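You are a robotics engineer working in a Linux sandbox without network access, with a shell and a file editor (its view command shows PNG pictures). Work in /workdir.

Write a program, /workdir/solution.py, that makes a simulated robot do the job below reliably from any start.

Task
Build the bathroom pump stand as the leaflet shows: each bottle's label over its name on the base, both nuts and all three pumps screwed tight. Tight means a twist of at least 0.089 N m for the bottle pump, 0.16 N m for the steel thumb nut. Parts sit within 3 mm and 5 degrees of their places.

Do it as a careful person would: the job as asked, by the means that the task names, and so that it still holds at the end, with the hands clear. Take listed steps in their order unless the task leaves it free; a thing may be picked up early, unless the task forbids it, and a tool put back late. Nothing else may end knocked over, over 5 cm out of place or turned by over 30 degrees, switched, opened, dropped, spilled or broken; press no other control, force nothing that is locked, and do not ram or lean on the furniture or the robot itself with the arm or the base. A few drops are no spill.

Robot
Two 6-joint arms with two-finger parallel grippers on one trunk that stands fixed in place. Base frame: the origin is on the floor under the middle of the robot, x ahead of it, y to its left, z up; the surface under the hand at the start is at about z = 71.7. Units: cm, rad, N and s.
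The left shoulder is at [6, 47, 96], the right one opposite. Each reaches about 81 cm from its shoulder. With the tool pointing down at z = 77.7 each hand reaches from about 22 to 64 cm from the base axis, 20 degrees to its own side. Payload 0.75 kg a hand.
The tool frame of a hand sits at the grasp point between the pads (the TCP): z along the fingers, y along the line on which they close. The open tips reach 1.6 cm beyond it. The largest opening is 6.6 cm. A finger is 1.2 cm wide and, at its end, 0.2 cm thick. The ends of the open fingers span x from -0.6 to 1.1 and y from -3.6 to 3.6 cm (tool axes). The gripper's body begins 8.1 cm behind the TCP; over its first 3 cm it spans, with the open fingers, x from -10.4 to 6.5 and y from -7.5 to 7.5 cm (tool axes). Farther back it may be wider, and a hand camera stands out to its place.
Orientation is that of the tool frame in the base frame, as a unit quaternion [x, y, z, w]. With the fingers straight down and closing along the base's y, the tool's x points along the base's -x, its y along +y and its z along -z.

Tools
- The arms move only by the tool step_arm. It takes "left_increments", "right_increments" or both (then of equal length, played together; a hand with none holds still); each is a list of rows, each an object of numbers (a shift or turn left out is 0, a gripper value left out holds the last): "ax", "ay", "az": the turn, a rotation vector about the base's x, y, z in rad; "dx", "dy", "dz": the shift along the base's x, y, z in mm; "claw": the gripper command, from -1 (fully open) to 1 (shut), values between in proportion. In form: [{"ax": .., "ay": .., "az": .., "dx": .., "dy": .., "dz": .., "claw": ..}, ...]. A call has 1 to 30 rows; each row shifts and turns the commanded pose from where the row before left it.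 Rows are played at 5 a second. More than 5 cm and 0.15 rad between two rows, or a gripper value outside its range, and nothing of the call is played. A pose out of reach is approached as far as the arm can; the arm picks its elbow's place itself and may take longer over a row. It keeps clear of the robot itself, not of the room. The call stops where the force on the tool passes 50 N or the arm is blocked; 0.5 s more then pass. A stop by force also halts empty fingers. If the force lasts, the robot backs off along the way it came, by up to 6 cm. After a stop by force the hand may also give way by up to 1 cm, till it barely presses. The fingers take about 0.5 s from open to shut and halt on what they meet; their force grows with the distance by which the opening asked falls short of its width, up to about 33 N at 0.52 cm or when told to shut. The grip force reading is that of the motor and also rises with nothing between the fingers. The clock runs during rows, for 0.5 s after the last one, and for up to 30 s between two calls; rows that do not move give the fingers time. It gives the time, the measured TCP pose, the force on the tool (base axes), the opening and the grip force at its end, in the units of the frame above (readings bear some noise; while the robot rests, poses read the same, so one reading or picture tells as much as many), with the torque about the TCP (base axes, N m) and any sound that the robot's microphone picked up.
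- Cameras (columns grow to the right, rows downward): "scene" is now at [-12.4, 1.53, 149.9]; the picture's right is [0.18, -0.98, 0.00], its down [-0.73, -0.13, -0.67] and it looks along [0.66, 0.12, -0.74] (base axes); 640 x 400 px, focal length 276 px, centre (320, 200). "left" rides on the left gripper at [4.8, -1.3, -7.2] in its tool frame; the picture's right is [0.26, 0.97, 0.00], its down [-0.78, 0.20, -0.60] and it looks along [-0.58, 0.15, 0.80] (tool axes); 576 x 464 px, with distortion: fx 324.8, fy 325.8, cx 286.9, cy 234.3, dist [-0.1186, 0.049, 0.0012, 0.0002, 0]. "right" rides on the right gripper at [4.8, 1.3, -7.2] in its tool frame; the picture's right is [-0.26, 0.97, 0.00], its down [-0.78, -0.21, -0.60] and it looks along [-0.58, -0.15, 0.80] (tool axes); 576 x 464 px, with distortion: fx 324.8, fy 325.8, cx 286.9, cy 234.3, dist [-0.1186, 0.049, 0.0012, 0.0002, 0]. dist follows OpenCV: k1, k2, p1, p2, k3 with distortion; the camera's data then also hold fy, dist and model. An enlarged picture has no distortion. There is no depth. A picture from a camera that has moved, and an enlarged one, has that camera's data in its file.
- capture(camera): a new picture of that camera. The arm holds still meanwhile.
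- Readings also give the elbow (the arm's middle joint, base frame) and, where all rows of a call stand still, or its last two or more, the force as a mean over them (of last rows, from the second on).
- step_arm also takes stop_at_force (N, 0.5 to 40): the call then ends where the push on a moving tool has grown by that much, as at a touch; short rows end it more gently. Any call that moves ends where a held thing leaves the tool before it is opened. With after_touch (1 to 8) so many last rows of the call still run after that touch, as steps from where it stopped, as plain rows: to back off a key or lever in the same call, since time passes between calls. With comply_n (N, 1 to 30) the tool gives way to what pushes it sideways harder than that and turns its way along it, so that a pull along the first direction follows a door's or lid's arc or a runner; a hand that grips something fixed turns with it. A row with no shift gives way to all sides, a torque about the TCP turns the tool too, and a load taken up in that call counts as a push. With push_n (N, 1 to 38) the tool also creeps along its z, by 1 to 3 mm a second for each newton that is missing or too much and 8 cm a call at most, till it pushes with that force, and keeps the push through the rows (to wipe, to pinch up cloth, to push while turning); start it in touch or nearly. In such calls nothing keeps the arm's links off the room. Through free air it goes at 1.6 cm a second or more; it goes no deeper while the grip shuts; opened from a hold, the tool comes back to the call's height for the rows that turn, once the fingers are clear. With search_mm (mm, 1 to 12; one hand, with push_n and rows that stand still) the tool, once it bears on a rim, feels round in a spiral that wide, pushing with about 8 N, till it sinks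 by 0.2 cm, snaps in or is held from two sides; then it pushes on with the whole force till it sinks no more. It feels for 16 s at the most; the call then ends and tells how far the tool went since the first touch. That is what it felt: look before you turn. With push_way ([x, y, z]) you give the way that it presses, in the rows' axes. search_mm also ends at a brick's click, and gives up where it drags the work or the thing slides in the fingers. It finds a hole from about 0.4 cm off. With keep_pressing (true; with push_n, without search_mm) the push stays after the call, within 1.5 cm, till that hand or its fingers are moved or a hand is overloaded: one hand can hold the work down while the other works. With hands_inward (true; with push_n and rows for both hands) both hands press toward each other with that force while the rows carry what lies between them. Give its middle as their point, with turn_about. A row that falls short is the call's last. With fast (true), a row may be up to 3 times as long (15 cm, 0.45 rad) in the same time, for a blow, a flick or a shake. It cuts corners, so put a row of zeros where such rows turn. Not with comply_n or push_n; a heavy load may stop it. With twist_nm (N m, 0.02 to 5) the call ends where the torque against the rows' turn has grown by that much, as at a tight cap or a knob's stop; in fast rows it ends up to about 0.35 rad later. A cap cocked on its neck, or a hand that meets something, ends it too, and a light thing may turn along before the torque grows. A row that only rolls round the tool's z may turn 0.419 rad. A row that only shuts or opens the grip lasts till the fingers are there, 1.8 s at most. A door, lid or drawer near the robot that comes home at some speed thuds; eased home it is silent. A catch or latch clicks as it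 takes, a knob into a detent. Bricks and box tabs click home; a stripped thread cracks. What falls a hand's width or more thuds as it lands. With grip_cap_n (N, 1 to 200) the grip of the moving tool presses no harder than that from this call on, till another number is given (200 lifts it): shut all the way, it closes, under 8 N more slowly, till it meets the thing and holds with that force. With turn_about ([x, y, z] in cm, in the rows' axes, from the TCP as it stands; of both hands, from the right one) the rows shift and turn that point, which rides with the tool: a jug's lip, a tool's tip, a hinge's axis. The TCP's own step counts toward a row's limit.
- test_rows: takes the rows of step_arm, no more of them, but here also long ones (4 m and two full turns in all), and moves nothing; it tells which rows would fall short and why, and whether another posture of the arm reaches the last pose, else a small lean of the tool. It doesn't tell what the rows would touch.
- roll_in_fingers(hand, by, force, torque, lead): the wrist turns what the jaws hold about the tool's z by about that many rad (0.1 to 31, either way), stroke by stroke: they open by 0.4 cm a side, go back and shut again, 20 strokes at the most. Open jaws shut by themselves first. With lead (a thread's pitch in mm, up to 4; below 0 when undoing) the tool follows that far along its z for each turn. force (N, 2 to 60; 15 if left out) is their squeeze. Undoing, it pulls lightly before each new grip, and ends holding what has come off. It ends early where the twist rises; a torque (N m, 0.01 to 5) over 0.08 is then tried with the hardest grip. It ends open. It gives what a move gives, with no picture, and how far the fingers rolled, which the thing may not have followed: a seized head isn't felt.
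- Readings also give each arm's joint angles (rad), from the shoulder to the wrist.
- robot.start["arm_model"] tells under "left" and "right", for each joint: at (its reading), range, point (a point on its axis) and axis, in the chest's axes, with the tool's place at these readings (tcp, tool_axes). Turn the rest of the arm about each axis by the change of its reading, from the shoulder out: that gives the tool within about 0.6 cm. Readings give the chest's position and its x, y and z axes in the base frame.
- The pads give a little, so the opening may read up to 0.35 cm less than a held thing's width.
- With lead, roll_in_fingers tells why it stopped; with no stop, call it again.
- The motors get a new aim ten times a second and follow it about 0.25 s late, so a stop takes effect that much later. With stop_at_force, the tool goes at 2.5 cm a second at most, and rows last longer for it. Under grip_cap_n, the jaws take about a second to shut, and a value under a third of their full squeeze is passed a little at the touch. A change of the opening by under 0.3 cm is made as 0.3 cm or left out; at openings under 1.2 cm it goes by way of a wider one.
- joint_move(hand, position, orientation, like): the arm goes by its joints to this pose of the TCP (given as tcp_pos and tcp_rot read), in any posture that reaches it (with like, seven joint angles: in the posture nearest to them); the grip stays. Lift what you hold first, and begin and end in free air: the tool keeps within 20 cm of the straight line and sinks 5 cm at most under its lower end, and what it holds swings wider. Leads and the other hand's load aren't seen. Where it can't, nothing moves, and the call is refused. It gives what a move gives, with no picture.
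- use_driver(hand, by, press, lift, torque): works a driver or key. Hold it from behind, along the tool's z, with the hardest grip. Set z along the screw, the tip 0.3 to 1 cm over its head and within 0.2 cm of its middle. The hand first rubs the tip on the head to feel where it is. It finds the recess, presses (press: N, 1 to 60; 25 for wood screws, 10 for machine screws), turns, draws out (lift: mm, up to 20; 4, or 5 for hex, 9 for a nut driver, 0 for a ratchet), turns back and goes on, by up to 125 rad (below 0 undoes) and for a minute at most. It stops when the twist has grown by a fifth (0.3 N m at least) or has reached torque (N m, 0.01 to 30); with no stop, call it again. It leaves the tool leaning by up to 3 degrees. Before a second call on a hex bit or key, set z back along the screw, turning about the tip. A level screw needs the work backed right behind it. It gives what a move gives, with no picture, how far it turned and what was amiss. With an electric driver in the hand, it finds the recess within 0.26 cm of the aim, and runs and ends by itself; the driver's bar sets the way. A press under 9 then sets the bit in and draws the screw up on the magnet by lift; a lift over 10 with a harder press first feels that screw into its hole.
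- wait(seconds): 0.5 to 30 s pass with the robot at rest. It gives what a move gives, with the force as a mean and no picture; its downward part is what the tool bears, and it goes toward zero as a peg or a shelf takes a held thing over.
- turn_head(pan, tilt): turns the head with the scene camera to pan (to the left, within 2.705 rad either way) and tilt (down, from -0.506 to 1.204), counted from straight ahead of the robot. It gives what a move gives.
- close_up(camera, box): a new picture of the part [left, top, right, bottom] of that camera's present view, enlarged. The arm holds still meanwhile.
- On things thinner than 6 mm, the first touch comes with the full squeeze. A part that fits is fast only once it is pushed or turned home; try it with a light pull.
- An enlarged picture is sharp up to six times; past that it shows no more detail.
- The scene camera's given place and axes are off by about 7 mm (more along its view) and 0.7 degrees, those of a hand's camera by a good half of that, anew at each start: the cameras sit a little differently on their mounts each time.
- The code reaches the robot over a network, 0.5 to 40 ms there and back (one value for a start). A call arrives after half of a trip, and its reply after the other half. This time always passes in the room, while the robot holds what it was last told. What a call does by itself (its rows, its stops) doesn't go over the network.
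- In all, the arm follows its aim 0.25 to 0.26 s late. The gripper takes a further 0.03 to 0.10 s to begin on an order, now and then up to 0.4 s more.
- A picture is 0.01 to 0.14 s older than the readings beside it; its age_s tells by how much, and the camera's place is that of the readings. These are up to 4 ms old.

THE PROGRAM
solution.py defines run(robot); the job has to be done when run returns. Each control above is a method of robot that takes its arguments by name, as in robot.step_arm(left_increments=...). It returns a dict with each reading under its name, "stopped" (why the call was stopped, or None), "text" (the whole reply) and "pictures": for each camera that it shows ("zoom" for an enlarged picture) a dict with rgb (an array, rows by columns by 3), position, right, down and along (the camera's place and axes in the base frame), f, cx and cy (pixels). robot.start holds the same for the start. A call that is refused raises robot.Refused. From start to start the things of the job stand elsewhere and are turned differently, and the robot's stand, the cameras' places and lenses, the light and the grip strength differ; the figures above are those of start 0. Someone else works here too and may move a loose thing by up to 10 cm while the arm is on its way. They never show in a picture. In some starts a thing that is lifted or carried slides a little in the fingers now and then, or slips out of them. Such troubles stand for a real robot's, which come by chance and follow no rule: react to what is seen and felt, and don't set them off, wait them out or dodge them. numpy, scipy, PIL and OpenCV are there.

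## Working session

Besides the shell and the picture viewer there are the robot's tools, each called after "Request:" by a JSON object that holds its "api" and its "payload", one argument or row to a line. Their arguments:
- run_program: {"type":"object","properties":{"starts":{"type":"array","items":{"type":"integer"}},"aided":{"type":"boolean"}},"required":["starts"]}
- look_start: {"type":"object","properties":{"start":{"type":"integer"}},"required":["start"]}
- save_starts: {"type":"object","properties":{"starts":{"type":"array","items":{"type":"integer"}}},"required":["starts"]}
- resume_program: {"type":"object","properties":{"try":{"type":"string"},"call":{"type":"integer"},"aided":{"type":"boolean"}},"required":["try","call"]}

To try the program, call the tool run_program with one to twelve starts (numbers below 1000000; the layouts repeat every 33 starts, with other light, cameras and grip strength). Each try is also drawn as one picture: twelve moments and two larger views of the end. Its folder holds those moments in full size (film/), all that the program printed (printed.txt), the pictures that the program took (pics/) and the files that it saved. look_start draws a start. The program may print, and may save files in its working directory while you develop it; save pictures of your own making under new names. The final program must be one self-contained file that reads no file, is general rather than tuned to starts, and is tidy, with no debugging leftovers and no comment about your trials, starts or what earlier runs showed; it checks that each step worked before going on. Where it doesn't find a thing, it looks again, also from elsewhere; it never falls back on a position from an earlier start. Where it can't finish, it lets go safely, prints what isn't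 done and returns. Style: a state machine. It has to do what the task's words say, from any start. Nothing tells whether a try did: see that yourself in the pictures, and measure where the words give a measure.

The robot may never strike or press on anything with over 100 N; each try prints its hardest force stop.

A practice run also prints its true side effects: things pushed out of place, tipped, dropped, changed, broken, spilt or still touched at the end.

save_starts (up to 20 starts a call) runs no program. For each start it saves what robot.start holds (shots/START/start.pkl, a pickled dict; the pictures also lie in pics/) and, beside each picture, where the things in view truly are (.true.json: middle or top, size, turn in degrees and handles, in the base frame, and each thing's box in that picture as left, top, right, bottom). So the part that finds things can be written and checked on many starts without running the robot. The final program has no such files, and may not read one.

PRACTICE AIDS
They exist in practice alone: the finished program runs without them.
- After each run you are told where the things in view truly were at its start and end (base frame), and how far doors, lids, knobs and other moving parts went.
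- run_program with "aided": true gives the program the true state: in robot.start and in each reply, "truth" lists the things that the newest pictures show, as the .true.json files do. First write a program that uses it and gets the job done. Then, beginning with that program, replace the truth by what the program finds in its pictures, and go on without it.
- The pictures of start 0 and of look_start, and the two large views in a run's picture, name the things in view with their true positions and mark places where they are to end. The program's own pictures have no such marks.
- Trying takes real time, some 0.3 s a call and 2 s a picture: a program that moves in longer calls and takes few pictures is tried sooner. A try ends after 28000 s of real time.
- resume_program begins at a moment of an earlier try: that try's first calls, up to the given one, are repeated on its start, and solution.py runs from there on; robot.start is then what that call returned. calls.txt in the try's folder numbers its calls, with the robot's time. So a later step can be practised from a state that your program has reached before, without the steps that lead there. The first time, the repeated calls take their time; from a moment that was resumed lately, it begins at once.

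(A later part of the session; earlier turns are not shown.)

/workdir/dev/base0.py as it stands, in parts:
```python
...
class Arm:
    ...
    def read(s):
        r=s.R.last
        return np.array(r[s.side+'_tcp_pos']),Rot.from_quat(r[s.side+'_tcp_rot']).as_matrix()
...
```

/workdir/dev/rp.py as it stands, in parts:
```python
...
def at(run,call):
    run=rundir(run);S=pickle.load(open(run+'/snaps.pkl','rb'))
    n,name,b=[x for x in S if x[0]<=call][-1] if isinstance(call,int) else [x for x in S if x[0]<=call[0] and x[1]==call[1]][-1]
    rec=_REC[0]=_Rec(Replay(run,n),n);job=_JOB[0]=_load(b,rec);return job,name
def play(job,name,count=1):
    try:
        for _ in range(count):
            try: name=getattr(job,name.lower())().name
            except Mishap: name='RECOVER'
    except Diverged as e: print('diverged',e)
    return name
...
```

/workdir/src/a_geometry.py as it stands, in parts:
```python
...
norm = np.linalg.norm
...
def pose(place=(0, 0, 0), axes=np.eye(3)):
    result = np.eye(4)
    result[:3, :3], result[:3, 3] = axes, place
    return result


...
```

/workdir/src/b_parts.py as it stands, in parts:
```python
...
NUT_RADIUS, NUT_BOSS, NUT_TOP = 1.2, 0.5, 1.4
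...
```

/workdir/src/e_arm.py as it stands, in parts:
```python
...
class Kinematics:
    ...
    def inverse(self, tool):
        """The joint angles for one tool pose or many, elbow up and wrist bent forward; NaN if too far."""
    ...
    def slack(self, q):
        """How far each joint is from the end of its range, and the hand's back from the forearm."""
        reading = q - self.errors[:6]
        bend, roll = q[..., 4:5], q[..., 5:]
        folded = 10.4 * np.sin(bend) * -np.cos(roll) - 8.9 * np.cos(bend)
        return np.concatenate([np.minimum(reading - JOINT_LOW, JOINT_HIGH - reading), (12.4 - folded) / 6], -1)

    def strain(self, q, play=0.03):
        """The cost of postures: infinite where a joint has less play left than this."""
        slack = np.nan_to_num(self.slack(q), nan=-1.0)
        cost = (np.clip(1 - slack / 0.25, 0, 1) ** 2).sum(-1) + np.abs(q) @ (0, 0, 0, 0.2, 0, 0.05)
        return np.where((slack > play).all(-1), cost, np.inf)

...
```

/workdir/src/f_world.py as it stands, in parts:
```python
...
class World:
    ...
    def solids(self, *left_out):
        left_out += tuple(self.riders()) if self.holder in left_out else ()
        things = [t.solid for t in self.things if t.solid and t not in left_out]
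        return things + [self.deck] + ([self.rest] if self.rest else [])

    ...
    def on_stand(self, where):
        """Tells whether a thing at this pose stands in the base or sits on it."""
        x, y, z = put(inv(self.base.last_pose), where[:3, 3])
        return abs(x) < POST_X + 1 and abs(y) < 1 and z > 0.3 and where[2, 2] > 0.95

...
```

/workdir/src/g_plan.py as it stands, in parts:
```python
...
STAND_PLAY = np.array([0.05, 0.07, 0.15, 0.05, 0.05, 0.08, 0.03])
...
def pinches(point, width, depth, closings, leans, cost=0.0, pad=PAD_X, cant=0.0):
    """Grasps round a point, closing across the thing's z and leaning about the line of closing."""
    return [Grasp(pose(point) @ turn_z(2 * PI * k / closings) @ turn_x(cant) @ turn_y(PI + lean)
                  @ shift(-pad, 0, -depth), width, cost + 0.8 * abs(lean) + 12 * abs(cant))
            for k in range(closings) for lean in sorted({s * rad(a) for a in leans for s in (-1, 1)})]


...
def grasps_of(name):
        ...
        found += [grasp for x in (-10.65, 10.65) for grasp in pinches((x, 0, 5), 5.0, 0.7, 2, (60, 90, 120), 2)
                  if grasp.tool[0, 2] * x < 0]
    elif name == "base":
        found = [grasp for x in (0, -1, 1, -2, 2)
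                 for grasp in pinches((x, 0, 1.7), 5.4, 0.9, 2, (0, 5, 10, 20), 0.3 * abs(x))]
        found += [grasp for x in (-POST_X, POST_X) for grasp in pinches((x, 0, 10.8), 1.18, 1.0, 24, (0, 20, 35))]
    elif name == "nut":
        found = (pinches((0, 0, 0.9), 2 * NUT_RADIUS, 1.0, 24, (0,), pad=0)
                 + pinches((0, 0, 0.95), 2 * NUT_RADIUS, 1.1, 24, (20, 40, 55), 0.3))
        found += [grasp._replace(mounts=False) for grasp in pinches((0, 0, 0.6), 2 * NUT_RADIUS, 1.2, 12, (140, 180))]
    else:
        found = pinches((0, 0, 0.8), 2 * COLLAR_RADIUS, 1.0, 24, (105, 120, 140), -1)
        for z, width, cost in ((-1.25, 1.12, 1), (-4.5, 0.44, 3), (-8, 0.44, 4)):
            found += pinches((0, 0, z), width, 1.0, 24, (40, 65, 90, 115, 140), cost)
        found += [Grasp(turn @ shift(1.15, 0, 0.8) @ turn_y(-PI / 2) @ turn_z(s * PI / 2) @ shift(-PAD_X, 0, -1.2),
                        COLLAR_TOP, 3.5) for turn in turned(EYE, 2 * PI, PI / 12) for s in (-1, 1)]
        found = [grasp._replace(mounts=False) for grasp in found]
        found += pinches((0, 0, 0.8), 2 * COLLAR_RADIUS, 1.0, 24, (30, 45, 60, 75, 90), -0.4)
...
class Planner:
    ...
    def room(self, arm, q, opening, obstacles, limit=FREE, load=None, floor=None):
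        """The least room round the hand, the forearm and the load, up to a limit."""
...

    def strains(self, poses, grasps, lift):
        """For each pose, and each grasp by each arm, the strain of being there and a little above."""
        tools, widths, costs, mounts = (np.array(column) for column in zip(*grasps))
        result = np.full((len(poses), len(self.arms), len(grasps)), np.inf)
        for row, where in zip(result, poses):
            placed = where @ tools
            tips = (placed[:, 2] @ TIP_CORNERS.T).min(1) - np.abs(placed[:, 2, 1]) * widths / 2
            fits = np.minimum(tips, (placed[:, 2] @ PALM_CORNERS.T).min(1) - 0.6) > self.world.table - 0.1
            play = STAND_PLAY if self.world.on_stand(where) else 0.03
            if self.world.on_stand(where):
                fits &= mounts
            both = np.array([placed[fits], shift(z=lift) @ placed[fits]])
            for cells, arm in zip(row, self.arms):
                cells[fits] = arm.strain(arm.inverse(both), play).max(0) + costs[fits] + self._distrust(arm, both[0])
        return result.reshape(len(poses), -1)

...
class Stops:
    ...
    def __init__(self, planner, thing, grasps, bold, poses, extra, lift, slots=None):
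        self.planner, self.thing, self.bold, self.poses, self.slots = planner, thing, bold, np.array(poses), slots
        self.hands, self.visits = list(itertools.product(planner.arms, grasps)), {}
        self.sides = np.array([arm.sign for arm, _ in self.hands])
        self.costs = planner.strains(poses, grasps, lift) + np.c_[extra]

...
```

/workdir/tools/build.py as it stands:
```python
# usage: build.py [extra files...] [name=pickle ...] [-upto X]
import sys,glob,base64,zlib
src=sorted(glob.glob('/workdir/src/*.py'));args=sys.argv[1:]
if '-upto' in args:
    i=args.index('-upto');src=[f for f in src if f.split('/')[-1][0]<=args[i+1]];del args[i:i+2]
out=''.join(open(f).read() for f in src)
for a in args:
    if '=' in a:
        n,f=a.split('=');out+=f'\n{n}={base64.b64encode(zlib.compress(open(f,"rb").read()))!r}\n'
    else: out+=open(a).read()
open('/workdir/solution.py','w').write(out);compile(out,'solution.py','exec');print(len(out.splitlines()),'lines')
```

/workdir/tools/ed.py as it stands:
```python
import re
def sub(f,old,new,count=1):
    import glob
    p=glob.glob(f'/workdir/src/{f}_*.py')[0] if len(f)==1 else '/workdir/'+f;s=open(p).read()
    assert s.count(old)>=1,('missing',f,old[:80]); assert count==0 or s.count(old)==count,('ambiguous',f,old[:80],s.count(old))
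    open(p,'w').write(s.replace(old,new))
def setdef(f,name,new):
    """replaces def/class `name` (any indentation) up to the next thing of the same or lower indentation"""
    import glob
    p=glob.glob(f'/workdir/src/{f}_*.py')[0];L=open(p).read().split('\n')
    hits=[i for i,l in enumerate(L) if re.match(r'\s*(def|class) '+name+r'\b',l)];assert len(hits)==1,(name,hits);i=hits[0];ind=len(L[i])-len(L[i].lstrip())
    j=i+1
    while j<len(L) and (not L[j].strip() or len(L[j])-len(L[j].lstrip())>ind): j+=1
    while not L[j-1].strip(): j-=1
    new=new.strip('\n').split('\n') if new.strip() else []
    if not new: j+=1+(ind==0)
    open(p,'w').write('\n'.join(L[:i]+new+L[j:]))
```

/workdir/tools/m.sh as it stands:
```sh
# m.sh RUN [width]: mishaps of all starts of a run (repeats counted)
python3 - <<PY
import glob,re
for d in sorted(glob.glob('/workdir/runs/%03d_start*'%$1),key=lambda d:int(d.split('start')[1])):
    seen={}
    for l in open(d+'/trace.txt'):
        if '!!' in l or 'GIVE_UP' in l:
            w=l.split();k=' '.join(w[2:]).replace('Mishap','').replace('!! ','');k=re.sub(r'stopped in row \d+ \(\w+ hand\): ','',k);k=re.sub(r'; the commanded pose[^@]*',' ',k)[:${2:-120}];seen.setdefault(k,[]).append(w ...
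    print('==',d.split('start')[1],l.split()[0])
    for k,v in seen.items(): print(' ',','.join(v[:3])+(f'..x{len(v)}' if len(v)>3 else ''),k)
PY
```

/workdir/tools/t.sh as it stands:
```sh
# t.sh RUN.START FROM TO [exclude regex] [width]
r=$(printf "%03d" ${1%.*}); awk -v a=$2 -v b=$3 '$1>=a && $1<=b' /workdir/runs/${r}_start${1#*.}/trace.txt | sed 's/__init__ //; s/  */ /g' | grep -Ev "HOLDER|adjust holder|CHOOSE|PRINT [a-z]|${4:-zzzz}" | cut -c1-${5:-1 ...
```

Request:
{"api": "run_program", "payload": {
  "starts": [331,332,334,336,337,345,346,352,357,358,359,378],
  "aided": true
}}

```text
start 331: the program ran to its end; ended at 1286 s after 1199 calls; force stops 0; side effects: none; picture: runs/054_start331/film.png
truly, at the start (base frame, cm): pump stand base middle [27.5, 16.5, 77.9], turned 90.0 degrees; square shampoo bottle middle [50.3, 46.6, 77.7], turned 113.0 degrees; square conditioner bottle middle [38.0, 14.7, 77.7], turned 85.0 degrees; square body wash bottle middle [33.4, 35.5, 77.7], turned -136.0 degrees; collar plate middle [47.2, 3.0, 72.9], turned -85.0 degrees; bottle pump middle [30.2, -21.3, 73.3], turned -43.0 degrees; bottle pump middle [32.9, -0.9, 72.3], turned 37.0 degrees; bottle pump middle [25.2, -7.1, 72.5], turned -173.0 degrees; steel thumb nut middle [53.3, -12.8, 71.7], turned 59.0 degrees; steel thumb nut middle [29.6, -20.6, 71.7], turned -4.0 degrees; wooden plate rest middle [47.2, 3.0, 71.8], turned -85.0 degrees; pump stand leaflet middle [66.5, 13.4, 84.3], turned -88.0 degrees; wooden pump holder middle [51.7, -28.1, 76.4], turned -89.0 degrees
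truly, at the end (base frame, cm): pump stand base middle [27.2, 16.4, 77.9], turned 89.0 degrees; square shampoo bottle middle [27.1, 10.3, 78.5], turned 88.0 degrees; square conditioner bottle middle [27.2, 16.5, 78.5], turned 88.0 degrees; square body wash bottle middle [27.3, 22.6, 78.5], turned 88.0 degrees; collar plate middle [27.2, 16.4, 83.3], turned 89.0 degrees; bottle pump middle [27.9, 16.4, 81.2], turned 89.0 degrees; bottle pump middle [27.8, 10.3, 81.2], turned 91.0 degrees; bottle pump middle [28.0, 22.7, 81.2], turned 91.0 degrees; steel thumb nut middle [27.3, 27.9, 84.3], turned 139.0 degrees; steel thumb nut middle [27.0, 5.0, 84.3], turned 78.0 degrees
calls 1199 clock 1286 cpu 125 mishaps 0 PRINT The pump stand is built.

start 332: the program ran to its end; ended at 1131 s after 1067 calls; force stops 0; side effects: none; picture: runs/054_start332/film.png
truly, at the start (base frame, cm): pump stand base middle [35.0, 0.2, 78.6], turned -76.0 degrees; square shampoo bottle middle [56.6, 28.4, 78.4], turned -92.0 degrees; square conditioner bottle middle [34.4, 19.8, 78.4], turned -53.0 degrees; square body wash bottle middle [44.9, 18.7, 78.4], turned -22.0 degrees; collar plate middle [54.6, -2.8, 73.6], turned -81.0 degrees; bottle pump middle [38.9, -17.8, 73.2], turned -19.0 degrees; bottle pump middle [31.8, -41.6, 73.0], turned 30.0 degrees; bottle pump middle [49.1, -52.3, 73.2], turned -50.0 degrees; steel thumb nut middle [51.5, -19.5, 72.4], turned 55.0 degrees; steel thumb nut middle [29.0, -55.4, 72.4], turned -160.0 degrees; wooden pump holder middle [43.7, -42.5, 82.9], turned 75.0 degrees; pump stand leaflet middle [73.2, -15.1, 85.0], turned -109.0 degrees; wooden plate rest middle [54.6, -2.8, 72.5], turned -81.0 degrees
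truly, at the end (base frame, cm): pump stand base middle [34.8, 0.3, 78.6], turned -76.0 degrees; square shampoo bottle middle [33.3, 6.3, 79.2], turned -77.0 degrees; square conditioner bottle middle [34.8, 0.3, 79.2], turned -77.0 degrees; square body wash bottle middle [36.3, -5.7, 79.2], turned -77.0 degrees; collar plate middle [34.8, 0.2, 84.0], turned -76.0 degrees; bottle pump middle [34.2, 0.1, 81.9], turned -77.0 degrees; bottle pump middle [35.7, -5.9, 81.9], turned -76.0 degrees; bottle pump middle [32.7, 6.1, 81.9], turned -75.0 degrees; steel thumb nut middle [37.6, -10.9, 85.0], turned -27.0 degrees; steel thumb nut middle [32.0, 11.4, 85.0], turned 114.0 degrees; wooden pump holder middle [43.7, -42.5, 82.9], turned 75.0 degrees
calls 1067 clock 1130 cpu 106 mishaps 0 PRINT The pump stand is built.

start 334: the program ran to its end; ended at 1278 s after 1193 calls; force stops 0; side effects: none; picture: runs/054_start334/film.png
truly, at the start (base frame, cm): pump stand base middle [33.7, 8.1, 78.5], turned 72.0 degrees; square shampoo bottle middle [43.3, 28.5, 78.2], turned 125.0 degrees; square conditioner bottle middle [51.3, 39.1, 78.2], turned 150.0 degrees; square body wash bottle middle [33.6, 37.1, 78.2], turned -92.0 degrees; collar plate middle [53.9, 9.8, 73.4], turned -76.0 degrees; bottle pump middle [39.9, 4.2, 73.0], turned 137.0 degrees; bottle pump middle [56.9, -6.8, 73.1], turned 74.0 degrees; bottle pump middle [38.1, -3.1, 73.5], turned 35.0 degrees; steel thumb nut middle [51.6, -44.0, 72.2], turned 97.0 degrees; steel thumb nut middle [51.0, -7.1, 72.2], turned 141.0 degrees; wooden pump holder middle [61.0, -21.4, 76.9], turned -76.0 degrees; wooden plate rest middle [53.9, 9.8, 72.3], turned -76.0 degrees
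truly, at the end (base frame, cm): pump stand base middle [32.7, 5.5, 78.5], turned 74.0 degrees; square shampoo bottle middle [30.9, -0.4, 79.0], turned 72.0 degrees; square conditioner bottle middle [32.7, 5.5, 79.0], turned 72.0 degrees; square body wash bottle middle [34.4, 11.5, 79.0], turned 72.0 degrees; collar plate middle [32.7, 5.4, 83.8], turned 73.0 degrees; bottle pump middle [33.3, 5.3, 81.8], turned 75.0 degrees; bottle pump middle [35.1, 11.3, 81.8], turned 74.0 degrees; bottle pump middle [31.6, -0.6, 81.8], turned 73.0 degrees; steel thumb nut middle [29.4, -5.5, 84.8], turned 156.0 degrees; steel thumb nut middle [35.9, 16.6, 84.8], turned -147.0 degrees
calls 1193 clock 1278 cpu 125 mishaps 0 PRINT The pump stand is built.

start 336: the program ran to its end; ended at 1425 s after 1335 calls; force stops 0; side effects: none; picture: runs/054_start336/film.png
truly, at the start (base frame, cm): pump stand base middle [41.3, -4.5, 79.4], turned -87.0 degrees; square shampoo bottle middle [29.0, 12.5, 79.1], turned 56.0 degrees; square conditioner bottle middle [25.8, 22.9, 79.1], turned -148.0 degrees; square body wash bottle middle [30.2, 33.0, 79.1], turned 99.0 degrees; collar plate middle [55.4, 7.6, 74.3], turned -90.0 degrees; bottle pump middle [47.5, -28.0, 73.6], turned 138.0 degrees; bottle pump middle [50.5, -47.4, 73.7], turned 170.0 degrees; bottle pump middle [42.5, -42.8, 73.7], turned 114.0 degrees; steel thumb nut middle [60.5, -13.1, 73.1], turned 75.0 degrees; steel thumb nut middle [41.4, -37.7, 73.1], turned -99.0 degrees; wooden pump holder middle [57.2, -32.9, 77.8], turned -84.0 degrees; wooden plate rest middle [55.4, 7.6, 73.2], turned -90.0 degrees
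truly, at the end (base frame, cm): pump stand base middle [42.8, -6.8, 79.4], turned -92.0 degrees; square shampoo bottle middle [42.9, -0.6, 79.9], turned -93.0 degrees; square conditioner bottle middle [42.8, -6.8, 79.9], turned -93.0 degrees; square body wash bottle middle [42.6, -13.0, 79.9], turned -93.0 degrees; collar plate middle [42.8, -6.9, 84.7], turned -92.0 degrees; bottle pump middle [42.1, -6.8, 82.7], turned -91.0 degrees; bottle pump middle [41.9, -13.0, 82.7], turned -92.0 degrees; bottle pump middle [42.3, -0.6, 82.7], turned -91.0 degrees; steel thumb nut middle [43.1, 4.7, 85.7], turned 139.0 degrees; steel thumb nut middle [42.4, -18.3, 85.7], turned 161.0 degrees
calls 1335 clock 1424 cpu 140 mishaps 3 PRINT The pump stand is built.

start 337: the program ran to its end; ended at 1240 s after 1157 calls; force stops 0; side effects: none; picture: runs/054_start337/film.png
truly, at the start (base frame, cm): pump stand base middle [38.7, 8.8, 78.8], turned 106.0 degrees; square shampoo bottle middle [58.1, 47.9, 78.6], turned 130.0 degrees; square conditioner bottle middle [35.1, 27.7, 78.6], turned 65.0 degrees; square body wash bottle middle [44.5, 28.7, 78.6], turned 31.0 degrees; collar plate middle [57.7, 8.6, 73.8], turned -90.0 degrees; bottle pump middle [67.5, -22.3, 73.4], turned 145.0 degrees; bottle pump middle [42.0, -21.3, 73.2], turned 60.0 degrees; bottle pump middle [50.0, -32.3, 73.3], turned -93.0 degrees; steel thumb nut middle [50.3, -1.3, 72.6], turned -82.0 degrees; steel thumb nut middle [32.1, -15.8, 72.6], turned -101.0 degrees; wooden pump holder middle [62.6, -21.7, 77.3], turned -107.0 degrees; wooden plate rest middle [57.7, 8.6, 72.7], turned -90.0 degrees; pump stand leaflet middle [79.8, 15.7, 85.2], turned -81.0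 degrees
truly, at the end (base frame, cm): pump stand base middle [38.7, 8.6, 78.8], turned 106.0 degrees; square shampoo bottle middle [40.5, 2.6, 79.4], turned 105.0 degrees; square conditioner bottle middle [38.7, 8.6, 79.4], turned 105.0 degrees; square body wash bottle middle [37.0, 14.6, 79.4], turned 105.0 degrees; collar plate middle [38.8, 8.6, 84.2], turned -74.0 degrees; bottle pump middle [37.7, 14.7, 82.1], turned 106.0 degrees; bottle pump middle [39.4, 8.6, 82.1], turned 93.0 degrees; bottle pump middle [41.1, 2.9, 82.1], turned 108.0 degrees; steel thumb nut middle [41.9, -2.5, 85.2], turned -58.0 degrees; steel thumb nut middle [35.6, 19.7, 85.2], turned -4.0 degrees
calls 1157 clock 1239 cpu 127 mishaps 0 PRINT The pump stand is built.

start 345: the program ran to its end; ended at 1267 s after 1166 calls; force stops 0; side effects: none; picture: runs/054_start345/film.png
truly, at the start (base frame, cm): pump stand base middle [25.4, 18.8, 78.1], turned 128.0 degrees; square shampoo bottle middle [34.6, 64.2, 77.9], turned -173.0 degrees; square conditioner bottle middle [38.0, 48.5, 73.5], turned -44.0 degrees; square body wash bottle middle [48.7, 31.6, 73.5], turned 35.0 degrees; collar plate middle [40.9, 29.8, 73.0], turned -60.0 degrees; bottle pump middle [45.0, -13.3, 73.5], turned 169.0 degrees; bottle pump middle [41.8, -27.3, 72.6], turned 135.0 degrees; bottle pump middle [55.3, -24.9, 72.6], turned -45.0 degrees; steel thumb nut middle [46.8, 11.3, 71.9], turned 114.0 degrees; steel thumb nut middle [58.7, 12.5, 71.9], turned -106.0 degrees; wooden plate rest middle [40.8, 29.8, 72.0], turned -60.0 degrees; pump stand leaflet middle [62.2, 33.1, 84.4], turned -59.0 degrees; wooden pump holder middle [49.0, -12.1, 76.6], turned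 -78.0 degrees
truly, at the end (base frame, cm): pump stand base middle [29.8, 13.4, 78.1], turned 128.0 degrees; square shampoo bottle middle [33.6, 8.4, 78.7], turned 126.0 degrees; square conditioner bottle middle [29.8, 13.4, 78.7], turned 126.0 degrees; square body wash bottle middle [26.0, 18.3, 78.7], turned 127.0 degrees; collar plate middle [29.8, 13.3, 83.5], turned -53.0 degrees; bottle pump middle [30.3, 13.8, 81.4], turned 128.0 degrees; bottle pump middle [34.1, 8.9, 81.4], turned 128.0 degrees; bottle pump middle [26.5, 18.7, 81.4], turned 128.0 degrees; steel thumb nut middle [36.8, 4.2, 84.4], turned -130.0 degrees; steel thumb nut middle [22.8, 22.5, 84.4], turned 9.0 degrees
calls 1166 clock 1266 cpu 181 mishaps 1 PRINT The pump stand is built.

start 346: the program ran to its end; ended at 1260 s after 1156 calls; force stops 0; side effects: none; picture: runs/054_start346/film.png
truly, at the start (base frame, cm): pump stand base middle [25.7, 12.7, 79.2], turned -114.0 degrees; square shampoo bottle middle [23.1, 62.2, 79.0], turned -80.0 degrees; square conditioner bottle middle [34.5, 36.1, 79.0], turned -70.0 degrees; square body wash bottle middle [47.1, 57.3, 79.0], turned -17.0 degrees; collar plate middle [49.7, 18.0, 74.1], turned -81.0 degrees; bottle pump middle [34.3, -23.0, 73.8], turned 52.0 degrees; bottle pump middle [60.1, -14.1, 73.8], turned -153.0 degrees; bottle pump middle [35.1, -11.8, 73.8], turned 179.0 degrees; steel thumb nut middle [61.2, -21.7, 73.0], turned -140.0 degrees; steel thumb nut middle [36.2, -39.8, 73.0], turned -71.0 degrees; wooden pump holder middle [52.0, -17.2, 77.7], turned -78.0 degrees; wooden plate rest middle [49.7, 18.0, 73.1], turned -81.0 degrees; pump stand leaflet middle [69.9, 18.7, 85.6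], turned -82.0 degrees
truly, at the end (base frame, cm): pump stand base middle [27.2, 16.9, 79.2], turned -115.0 degrees; square shampoo bottle middle [29.9, 22.5, 79.8], turned -116.0 degrees; square conditioner bottle middle [27.2, 16.9, 79.8], turned -116.0 degrees; square body wash bottle middle [24.6, 11.3, 79.8], turned -116.0 degrees; collar plate middle [27.3, 16.8, 84.6], turned -115.0 degrees; bottle pump middle [24.0, 11.6, 82.5], turned -114.0 degrees; bottle pump middle [29.3, 22.8, 82.5], turned -115.0 degrees; bottle pump middle [26.6, 17.2, 82.5], turned -114.0 degrees; steel thumb nut middle [32.1, 27.3, 85.5], turned 98.0 degrees; steel thumb nut middle [22.3, 6.5, 85.5], turned 137.0 degrees
calls 1156 clock 1259 cpu 167 mishaps 0 PRINT The pump stand is built.

start 352: the program ran to its end; ended at 1096 s after 1055 calls; force stops 0; side effects: none; picture: runs/054_start352/film.png
truly, at the start (base frame, cm): pump stand base middle [34.1, 3.4, 79.0], turned 85.0 degrees; square shampoo bottle middle [44.1, 38.4, 78.8], turned 13.0 degrees; square conditioner bottle middle [25.5, 20.3, 78.8], turned -109.0 degrees; square body wash bottle middle [33.6, 40.7, 78.8], turned 44.0 degrees; collar plate middle [51.7, -2.0, 73.9], turned -75.0 degrees; bottle pump middle [57.7, -18.3, 73.4], turned -65.0 degrees; bottle pump middle [52.3, -29.4, 73.4], turned 25.0 degrees; bottle pump middle [53.6, -43.6, 73.4], turned -59.0 degrees; steel thumb nut middle [45.1, -14.0, 72.8], turned 147.0 degrees; steel thumb nut middle [37.0, -36.3, 72.8], turned 171.0 degrees; wooden pump holder middle [59.1, -31.9, 83.3], turned 105.0 degrees; wooden plate rest middle [51.7, -2.0, 72.9], turned -75.0 degrees; pump stand leaflet middle [68.4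, 19.0, 85.4], turned -64.0 degrees
truly, at the end (base frame, cm): pump stand base middle [34.0, 3.4, 79.0], turned 85.0 degrees; square shampoo bottle middle [33.5, -2.7, 79.6], turned 84.0 degrees; square conditioner bottle middle [34.0, 3.4, 79.6], turned 84.0 degrees; square body wash bottle middle [34.6, 9.6, 79.6], turned 84.0 degrees; collar plate middle [34.0, 3.3, 84.4], turned -95.0 degrees; bottle pump middle [34.7, 3.4, 82.3], turned 83.0 degrees; bottle pump middle [34.2, -2.8, 82.3], turned 87.0 degrees; bottle pump middle [35.3, 9.6, 82.3], turned 87.0 degrees; steel thumb nut middle [33.0, -8.0, 85.3], turned -139.0 degrees; steel thumb nut middle [35.0, 14.9, 85.3], turned -132.0 degrees
calls 1055 clock 1095 cpu 104 mishaps 0 PRINT The pump stand is built.

start 357: the program ran to its end; ended at 1334 s after 1232 calls; force stops 0; side effects: none; picture: runs/054_start357/film.png
truly, at the start (base frame, cm): pump stand base middle [44.9, 6.7, 79.2], turned 126.0 degrees; square shampoo bottle middle [59.1, 30.8, 79.0], turned -23.0 degrees; square conditioner bottle middle [48.5, 45.0, 79.0], turned -94.0 degrees; square body wash bottle middle [31.4, 31.8, 79.0], turned 24.0 degrees; collar plate middle [61.2, 8.4, 74.1], turned -95.0 degrees; bottle pump middle [42.0, -24.1, 73.7], turned -49.0 degrees; bottle pump middle [62.7, -40.0, 74.6], turned -148.0 degrees; bottle pump middle [34.1, -35.6, 74.1], turned -152.0 degrees; steel thumb nut middle [54.1, -9.0, 73.0], turned -27.0 degrees; steel thumb nut middle [39.9, -41.2, 73.0], turned -118.0 degrees; wooden pump holder middle [56.1, -29.8, 77.7], turned -73.0 degrees; wooden plate rest middle [61.2, 8.4, 73.1], turned -95.0 degrees; pump stand leaflet middle [78.1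, 15.4, 85.5], turned -80.0 degrees
truly, at the end (base frame, cm): pump stand base middle [38.0, 3.4, 79.2], turned 108.0 degrees; square shampoo bottle middle [39.9, -2.5, 79.8], turned 106.0 degrees; square conditioner bottle middle [38.0, 3.4, 79.8], turned 106.0 degrees; square body wash bottle middle [36.2, 9.3, 79.8], turned 106.0 degrees; collar plate middle [38.1, 3.3, 84.6], turned -72.0 degrees; bottle pump middle [38.7, 3.6, 82.5], turned 109.0 degrees; bottle pump middle [36.8, 9.5, 82.5], turned 109.0 degrees; bottle pump middle [40.6, -2.5, 82.5], turned 91.0 degrees; steel thumb nut middle [34.6, 14.3, 85.5], turned -64.0 degrees; steel thumb nut middle [41.5, -7.6, 85.5], turned -17.0 degrees
calls 1232 clock 1334 cpu 159 mishaps 0 PRINT The pump stand is built.

start 358: the program ran to its end; ended at 1257 s after 1148 calls; force stops 0; side effects: none; picture: runs/054_start358/film.png
truly, at the start (base frame, cm): pump stand base middle [35.0, 12.5, 78.8], turned 82.0 degrees; square shampoo bottle middle [66.2, 32.9, 78.6], turned -9.0 degrees; square conditioner bottle middle [48.5, 34.0, 78.6], turned -180.0 degrees; square body wash bottle middle [31.1, 49.3, 78.6], turned -154.0 degrees; collar plate middle [48.7, 13.6, 73.7], turned -82.0 degrees; bottle pump middle [58.0, -34.5, 74.2], turned -149.0 degrees; bottle pump middle [44.5, -15.1, 73.4], turned -65.0 degrees; bottle pump middle [35.7, -29.0, 74.1], turned -135.0 degrees; steel thumb nut middle [34.8, -28.1, 72.6], turned -4.0 degrees; steel thumb nut middle [37.1, -43.1, 72.6], turned 134.0 degrees; wooden plate rest middle [48.7, 13.6, 72.7], turned -82.0 degrees; wooden pump holder middle [53.0, -27.5, 77.3], turned -79.0 degrees; pump stand leaflet middle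 [70.4, 5.0, 85.1], turned -90.0 degrees
truly, at the end (base frame, cm): pump stand base middle [34.8, 12.5, 78.8], turned 82.0 degrees; square shampoo bottle middle [33.9, 6.4, 79.4], turned 81.0 degrees; square conditioner bottle middle [34.8, 12.5, 79.4], turned 81.0 degrees; square body wash bottle middle [35.6, 18.7, 79.4], turned 81.0 degrees; collar plate middle [34.7, 12.4, 84.2], turned -98.0 degrees; bottle pump middle [36.3, 18.6, 82.1], turned 83.0 degrees; bottle pump middle [34.6, 6.3, 82.1], turned 83.0 degrees; bottle pump middle [35.5, 12.4, 82.1], turned 82.0 degrees; steel thumb nut middle [36.3, 23.9, 85.1], turned 67.0 degrees; steel thumb nut middle [33.2, 1.1, 85.1], turned -150.0 degrees
calls 1148 clock 1257 cpu 184 mishaps 1 PRINT The pump stand is built.

start 359: the program ran to its end; ended at 602 s after 550 calls; force stops 0; side effects: none; picture: runs/054_start359/film.png
truly, at the start (base frame, cm): pump stand base middle [33.2, -4.6, 78.9], turned 82.0 degrees; square shampoo bottle middle [43.5, 25.9, 78.7], turned -145.0 degrees; square conditioner bottle middle [29.1, 26.5, 78.7], turned -26.0 degrees; square body wash bottle middle [58.6, 22.5, 78.7], turned 103.0 degrees; collar plate middle [47.3, 1.8, 73.8], turned -82.0 degrees; bottle pump middle [51.1, -48.4, 73.5], turned 107.0 degrees; bottle pump middle [56.0, -19.4, 73.5], turned -108.0 degrees; bottle pump middle [26.3, -32.6, 73.5], turned 98.0 degrees; steel thumb nut middle [30.1, -38.0, 72.7], turned 66.0 degrees; steel thumb nut middle [70.9, -32.4, 72.7], turned 174.0 degrees; wooden plate rest middle [47.3, 1.8, 72.8], turned -82.0 degrees; wooden pump holder middle [54.8, -32.2, 77.4], turned -87.0 degrees; pump stand leaflet middle [75.9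, 1.0, 85.2], turned -82.0 degrees
truly, at the end (base frame, cm): pump stand base middle [33.1, -4.7, 78.9], turned 82.0 degrees; square shampoo bottle middle [32.2, -10.8, 79.5], turned 82.0 degrees; square conditioner bottle middle [33.1, -4.7, 79.5], turned 82.0 degrees; square body wash bottle middle [34.0, 1.4, 79.5], turned 82.0 degrees; collar plate middle [33.2, -4.7, 84.3], turned -98.0 degrees; bottle pump middle [51.1, -48.4, 73.5], turned 107.0 degrees; bottle pump middle [56.0, -19.4, 73.5], turned -108.0 degrees; bottle pump middle [26.3, -32.6, 73.5], turned 98.0 degrees; steel thumb nut middle [31.5, -16.1, 85.2], turned 146.0 degrees; steel thumb nut middle [75.9, -31.8, 72.7], turned 175.0 degrees
calls 550 clock 602 cpu 69 mishaps 1 PRINT Not done: the nut isn't in place; the pump isn't in place; the pump isn't in place; the pump isn't in place

start 378: the program ran to its end; ended at 1294 s after 1190 calls; force stops 0; side effects: none; picture: runs/054_start378/film.png
truly, at the start (base frame, cm): pump stand base middle [25.4, 18.8, 78.1], turned 128.0 degrees; square shampoo bottle middle [34.6, 64.2, 77.9], turned -173.0 degrees; square conditioner bottle middle [38.7, 47.9, 73.5], turned -77.0 degrees; square body wash bottle middle [41.6, 38.1, 75.3], turned 26.0 degrees; collar plate middle [41.8, 29.4, 73.0], turned -64.0 degrees; bottle pump middle [45.0, -13.3, 73.5], turned 169.0 degrees; bottle pump middle [41.6, -27.8, 72.6], turned 119.0 degrees; bottle pump middle [55.3, -24.9, 72.6], turned -45.0 degrees; steel thumb nut middle [46.8, 11.3, 71.9], turned 114.0 degrees; steel thumb nut middle [58.7, 12.5, 71.9], turned -106.0 degrees; wooden plate rest middle [41.7, 29.5, 72.0], turned -63.0 degrees; pump stand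 leaflet middle [62.4, 33.2, 84.4], turned -59.0 degrees; wooden pump holder middle [49.0, -12.1, 76.6], turned -78.0 degrees
truly, at the end (base frame, cm): pump stand base middle [28.9, 13.8, 78.1], turned 127.0 degrees; square shampoo bottle middle [32.6, 8.8, 78.7], turned 125.0 degrees; square conditioner bottle middle [28.9, 13.8, 78.7], turned 125.0 degrees; square body wash bottle middle [25.2, 18.8, 78.7], turned 125.0 degrees; collar plate middle [28.8, 13.8, 83.5], turned -53.0 degrees; bottle pump middle [29.5, 14.2, 81.4], turned 126.0 degrees; bottle pump middle [33.1, 9.2, 81.4], turned 128.0 degrees; bottle pump middle [25.8, 19.2, 81.4], turned 127.0 degrees; steel thumb nut middle [35.8, 4.5, 84.4], turned -147.0 degrees; steel thumb nut middle [22.1, 23.0, 84.4], turned 13.0 degrees
calls 1190 clock 1294 cpu 181 mishaps 1 PRINT The pump stand is built.
```

```bash
cd /workdir; sh tools/m.sh 54; sh tools/t.sh 54.359 440 520 'twist' 200 | grep -v "find\|fit_mounted\|see_stand" | head -90; awk '$4!="ok" || /bold/' dev/dry2.out | cut -c1-260; wc -l dev/dry2.out
```

```text
== 331 1199
== 332 1067
== 334 1193
== 336 1335
  403 TURN nut1 ("the fingers didn't close on the nut") @ turn
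  419 EXAMINE nut1 ("the nut isn't where it was thought") @ examine
  895 RELEASE pump2 ('the arm has no straight way to its aim') @ line<pass_through<release
== 337 1157
== 345 1166
  998 GRASP pump2 ("the pump isn't where it was") @ grasp
== 346 1156
== 352 1055
== 357 1232
== 358 1148
  243 GRASP nut0 ("the nut isn't where it was") @ grasp
== 359 550
  443 GRASP nut1 ("the nut isn't where it was") @ grasp
  526 GIVE_UP -
== 378 1190
  224 GRASP conditioner ("the conditioner bottle isn't where it was") @ grasp
 440 469 fit<_locate> q0.89 n193 d[-0.05 -0.15 0.02|-0.6 -1.8 0.1] 
 440 469 fit<_locate> PUMP q0.83 n303 d[-0.01 -0.00 0.01|3.2 -0.9 0.1] 
 440 469 examine pump0 (54.35,-17.21,73.55 y162.4 t90.0) ERR[ 0.71 0.69 -0.03] y-108 t90 w0.00 frontTrue 
 440 469 route nut1 r w2.4 t40 o2.2 c0.4 @72,-31 -> r w2.4 t40 o2.2 c0.7 slot12 
 440 469 GRASP nut1
 443 473 fit<adjust> NUT q0.00 n67 d[-0.04 -0.03 -0.00|0.0 -0.0 -0.0] 
 443 473 fit<adjust> NUT q0.00 n67 d[-0.02 -0.07 -0.00|0.0 -0.0 0.0] 
 443 473 !! GRASP nut1 Mishap("the nut isn't where it was") @ grasp
 443 473 RECOVER nut1
 444 477 REVIEW nut1
 450 477 fit<fitted> q0.71 n689 d[0.00 -0.00 -0.00|-0.0 -0.0 0.0] 
 450 477 EXAMINE nut1
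 454 484 fit<_locate> NUT q0.95 n135 d[0.02 0.46 0.10|0.0 -0.1 -0.0] 
 454 484 fit<_locate> NUT q0.59 n152 d[0.00 0.01 0.48|-0.0 -0.0 -0.0] 
 454 484 examine nut1 (76.89,-30.70,72.20 y-0.0 t0.1) ERR[0.99 1.1 0.2 ] y175 t0 w0.00 frontTrue 
 454 484 route nut1 None 
 454 484 blockers nut1: [] 
 454 484 route nut1 bold None 
 454 484 blockers nut1: [] 
 455 488 REVIEW -
 461 488 fit<fitted> q0.71 n690 d[0.00 -0.00 -0.00|-0.0 -0.0 0.0] 
 461 488 EXPLORE nut1
 463 492 EXPLORE nut1
 465 494 EXPLORE nut1
 467 497 EXPLORE nut1
 469 500 EXPLORE nut1
 472 504 EXPLORE nut1
 474 508 EXPLORE nut1
 477 513 EXPLORE nut1
 479 517 EXPLORE nut1
 479 517 RECOVER nut1
 480 521 REVIEW nut1
 486 521 fit<fitted> q0.71 n690 d[-0.01 0.00 -0.00|-0.0 -0.0 -0.0] 
 486 521 EXAMINE nut1
 490 528 fit<_locate> NUT q0.96 n135 d[0.08 0.48 0.02|0.1 -0.1 0.0] 
 490 528 fit<_locate> NUT q0.64 n154 d[0.00 0.00 0.47|-0.1 -0.0 -0.0] 
 490 528 examine nut1 (76.95,-30.67,72.12 y0.0 t0.1) ERR[1.05 1.12 0.12] y175 t0 w0.00 frontTrue 
 490 528 route nut1 None 
 490 528 blockers nut1: [] 
 490 528 route nut1 bold None 
 490 528 blockers nut1: [] 
 491 532 REVIEW -
 497 532 fit<fitted> q0.71 n690 d[0.00 -0.00 -0.00|-0.0 -0.0 0.0] 
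 497 532 EXPLORE nut1
 499 535 EXPLORE nut1
 501 538 EXPLORE nut1
 503 540 EXPLORE nut1
 505 543 EXPLORE nut1
 508 548 EXPLORE nut1
 510 551 EXPLORE nut1
 513 557 EXPLORE nut1
 515 561 EXPLORE nut1
 515 561 RECOVER nut1
 516 565 REVIEW nut1
53 360 L30 ok moves 1111111120 41s bold
51 106 L7 ok moves 1111111122 28s bold
51 169 L4 ok shove(-2,7,10d 1.8>-0.7 l at [34.  8.]) moves 1111122110 16s bold
50 103 L4 ok shove(-1,-3,0d 1.8>-1.2 l at [34.  8.]) moves 1111112110 53s bold
50 136 L4 ok shove(-2,7,10d 1.8>-0.7 l at [34.  8.]) moves 1111122110 17s bold
49 103 L4 ok shove(-2,-3,0d 1.8>-1.3 l at [34.  8.]) moves 1111112110 50s bold
85 dev/dry2.out
```

```bash
cd /workdir && cat > /tmp/e.py <<'E'
exec(open('/workdir/tools/ed.py').read())
sub('e','''        cost = (np.clip(1 - slack / 0.25, 0, 1) ** 2).sum(-1) + np.abs(q) @ (0, 0, 0, 0.2, 0, 0.05)
        return np.where((slack > play).all(-1), cost, np.inf)''','''        cost = (np.clip(1 - slack / 0.25, 0, 1) ** 2 + 40 * np.maximum(0.03 - slack, 0)).sum(-1)
        return np.where((slack > play).all(-1), cost + np.abs(q) @ (0, 0, 0, 0.2, 0, 0.05), np.inf)''')
sub('g','''    def strains(self, poses, grasps, lift):''','''    def strains(self, poses, grasps, lift, bold=False):''')
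sub('g','''            play = STAND_PLAY if self.world.on_stand(where) else 0.03
''','''            play = STAND_PLAY if self.world.on_stand(where) else -0.015 if bold else 0.03
''')
sub('g','''planner.strains(poses, grasps, lift) + np.c_[extra]''','''planner.strains(poses, grasps, lift, bold) + np.c_[extra]''')
E
python3 /tmp/e.py
cat > dev/q_2.py <<'E'
exec(open('/workdir/dev/rp.py').read())
import time
for r,c in(('54.359',454),('49.95',513)):
    job,name=at(r,(c,'CHOOSE'));P,W=job.planner,job.world;job.planner.mishaps=[]
    t=W.nuts[1];A=P.arms[1];print(t.pose[:3,3],A.root[:3,3],norm((t.pose-A.root)[:2,3]),A.errors[:6])
    for lean in (40,47,52,55,60):
      for dep in (1.1,1.35):
        best=max(((A.slack(q).min(),q) for g in pinches((0,0,.95),2.4,dep,48,(lean,)) for q in [A.inverse(t.pose@g.tool)] if np.isfinite(q).all() and P.room(A,q,3.5,W.solids())>0),key=lambda x:x[0],default=None)
        print(lean,dep,best)
    print(play(job,name,1))
E
python3 dev/q_2.py;  sh tools/t.sh 54.336 385 440 'twist|fit<' 200 | grep -v "find" | head -60
```

```text
[ 76.89 -30.7   72.2 ] [  5.89 -46.82  95.9 ] 72.80947285519328 [ 0.03 -0.01 -0.   -0.06 -0.06  0.01]
40 1.1 (np.float64(-0.10868235773278045), array([0.21, 1.29, 0.59, 0.06, 0.56, 3.05]))
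40 1.35 (np.float64(-0.09132433761524772), array([0.21, 1.28, 0.62, 0.06, 0.54, 3.05]))
47 1.1 (np.float64(-0.05224368303796245), array([ 0.21,  1.24,  0.76,  0.12,  0.33, -0.14]))
47 1.35 (np.float64(-0.03797607896547284), array([ 0.21,  1.22,  0.78,  0.12,  0.32, -0.14]))
52 1.1 None
52 1.35 None
55 1.1 None
55 1.35 None
60 1.1 None
60 1.35 None
 454      0 CHOOSE nut1
 454      0  route nut1 None 
 454      0  blockers nut1: [] 
 454      0  route nut1 bold None 
 454      0  blockers nut1: [] 
REVIEW
[ 78.62 -31.85  72.05] [  5.81 -46.84  96.01] 74.33777719317128 [ 0.03 -0.   -0.01 -0.06 -0.06  0.01]
40 1.1 None
40 1.35 None
47 1.1 (np.float64(-0.16543364582753384), array([ 0.19,  1.35,  0.53,  0.13,  0.45, -0.16]))
47 1.35 (np.float64(-0.1437813902639573), array([ 0.19,  1.33,  0.56,  0.13,  0.43, -0.17]))
52 1.1 None
52 1.35 None
55 1.1 None
55 1.35 None
60 1.1 None
60 1.35 None
 513      0 CHOOSE nut1
 513      0  route nut1 None 
 513      0  blockers nut1: [] 
 513      0  route nut1 bold None 
 513      0  blockers nut1: [] 
REVIEW
 388 414 steer 1 steps, miss d[0.04 -0.03 -0.12|1.0 0.4 0.2] 
 388 414 TURN nut1
 389 415 set_opening left 0.0 -> 2.36 grip31.4 
 390 416 press miss d[0.02 0.01 0.14|0.0 -0.1 -0.0] F[9.4, -10.0, 1.6] 
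 395 422 screw 5.60 False total 33.6 tight False idle 0.138 
 402 430 steer 3 steps, miss d[-0.03 -0.12 0.07|-0.1 -0.3 -0.3] 
 402 430 TURN nut1
 403 431 set_opening left 0.0 -> 0.0 grip21.6 
 403 431 !! TURN nut1 Mishap("the fingers didn't close on the nut") @ turn
 403 431 RECOVER nut1
 406 437 REVIEW nut1
 415 437 fit_mounted nut1 None TRUE z12.7 y112 t0 
 415 437 EXAMINE nut1
 419 444 fit_mounted nut1 None TRUE z12.7 y112 t0 
 419 444 examine nut1 None w0.00 frontTrue 
 419 444 !! EXAMINE nut1 Mishap("the nut isn't where it was thought") @ examine
 419 444 RECOVER nut1
 420 448 REVIEW nut1
 429 448 fit_mounted nut1 None TRUE z12.7 y112 t0 
 429 448 fit_mounted nut1 (-11.56,-0.11,12.77 y-0.0 t0.8) TRUE z12.7 y112 t0 
 429 448 EXAMINE nut1
 433 454 fit_mounted nut1 (-11.53,0.02,12.51 y-0.0 t0.9) TRUE z12.7 y112 t0 
 433 454 examine nut1 (43.44,4.95,84.91 y-91.4 t0.9) ERR[ 0.03 0.25 -0.19] y20 t0 w0.00 frontTrue 
 433 454 GRIP nut1
 433 454 stroke nut1 l w2.4 t0 o1.4 c0.0 slot-12 [-0.2 5.5] for [6.28] 
 437 457 see_stand (43.19,-6.63,72.40 y-91.0 t0.0) ERR[ 0.19 0.17 -0.1 ] y-92 t0 drift[ 0.07 -0.04 -0. ] -0.01 
 437 457 fit_mounted nut1 (-11.55,0.06,12.65 y-0.0 t0.3) TRUE z12.7 y112 t0 
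 438 458 steer 1 steps, miss d[0.07 -0.16 0.04|-0.5 -0.0 0.4] 
 440 460 steer 1 steps, miss d[-0.06 0.01 -0.05|-0.1 0.3 -0.0] 
 440 460 TURN nut1
```

```bash
cd /workdir && cat runs/05*/trace.txt runs/04[3-9]*/trace.txt | grep "route nut" | grep -o "w2.4 t[0-9]*" | sed 's/.*t//' | awk '{print int(($1+2)/5)*5}' | sort -n | uniq -c | tr '\n' ';'; echo; grep -E "route nut.* t5[3-7] " runs/05*/trace.txt runs/04[3-9]*/trace.txt | cut -c1-150| head -8;  sh tools/t.sh 54.336 880 925 'twist|fit<' 200 | grep -v "find" | head -40
```

```text
    270 0;    148 20;      1 25;    149 40;      2 50;      1 55;
runs/053_start354/trace.txt: 542    583  route nut0 bold r w2.4 t26 o0.8 c3.2 @44,-20 -> r w2.4 t55 o0.8 c1.7 slot-12 
 882 913 steer 5 steps, miss d[-0.13 -0.01 -0.08|0.5 0.1 -0.4] 
 883 914 press miss d[0.06 0.15 1.03|0.8 -0.3 -0.6] F[-8.6, -10.1, 6.0] 
 883 914 lower to -0.30 at 0.73 
 884 916 press miss d[0.05 0.09 0.29|1.2 -0.7 -0.5] F[16.2, 17.8, 0.0] 
 884 916 lower to 1.80 at 2.09 
 886 916 see_load (43.34,-0.52,88.16 y-160.9 t2.8) ERR[0.1 0.09 0.1 ] y-161 t2 open2.92 
 888 916 see_stand (43.16,-6.90,72.43 y-91.8 t0.0) ERR[ 0.26 -0.01 -0.07] y-92 t0 drift[-0.02 -0.26 0.02] -0.01 
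 892 921 steer 4 steps, miss d[0.01 -0.07 -0.01|0.0 0.0 0.1] 
 893 923 press miss d[0.05 0.05 0.43|-0.4 0.5 0.1] F[-13.8, -13.6, 3.8] 
 893 923 lower to -0.30 at 0.13 
 893 923 RELEASE pump2
 895 924 !! RELEASE pump2 Mishap('the arm has no straight way to its aim') @ line<pass_through<release
 895 924 RECOVER pump2
 897 930 REVIEW pump2
 905 930 EXAMINE pump0
 909 936 examine pump0 (52.04,-44.64,73.81 y80.0 t90.1) ERR[ 0.42 0.22 -0.17] y170 t90 w0.00 frontTrue 
 909 936 EXAMINE pump2
 913 941 fit_mounted pump2 (-6.18,-0.05,13.61 y-69.2 t0.5) TRUE z13.8 y-69 t0 
 913 941 examine pump2 (43.32,-0.46,86.01 y-161.1 t0.5) ERR[ 0.19 0.2 -0.19] y-161 t0 w0.00 frontTrue 
 913 941 GRIP pump2
 913 941 stroke pump2 l w3.0 t7 o1.4 c0.0 slot-6 [-1.1 0.4] for [-1.24 5.05] 
 918 950 see_stand (43.13,-6.61,72.40 y-91.8 t0.0) ERR[ 0.23 0.29 -0.1 ] y-92 t0 drift[-0.05 0.03 -0.01] -0.03 
 918 950 fit_mounted pump2 (-6.31,-0.18,13.77 y-68.7 t2.0) TRUE z13.8 y-69 t0 
 919 954 steer 0 steps, miss d[0.06 0.07 0.06|0.3 0.2 0.1] 
 924 959 steer 4 steps, miss d[0.01 0.02 0.25|-0.6 -0.2 0.1] 
 924 959 LIFT pump2
 925 960 set_opening left 0.0 -> 2.92 grip30.8 
```

```bash
cd /workdir && cat > /tmp/e.py <<'E'
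exec(open('/workdir/tools/ed.py').read())
sub('g','''                 + pinches((0, 0, 0.95), 2 * NUT_RADIUS, 1.1, 24, (20, 40, 55), 0.3))''','''                 + pinches((0, 0, 0.95), 2 * NUT_RADIUS, 1.1, 24, (20, 40, 55), 0.3)
                 + pinches((0, 0, 0.95), 2 * NUT_RADIUS, 1.25, 24, (47,), 4))''')
E
python3 /tmp/e.py; python3 tools/build.py dev/trace.py; python3 dev/dry.py real 29 25; python3 tools/tq.py 54 | awk '{if ($NF<20 || $5!="T") print}'
```

```text
3220 lines
29 ok  moves 1111111112 8s
25 ok missing shove(-2,-2,-10d 2.2>-0.5 l at [38.  7.])  moves 111111112 9s
334 465 nut0 38.0 F grip33.4 i0.10 base0 slipnan | 2 1 7 14 17 21 16 11 23
378 1005 pump0 12.6 T grip19.7 i0.14 base0 slip1 | 4 0 -5 11 14 12 15 17 14
```

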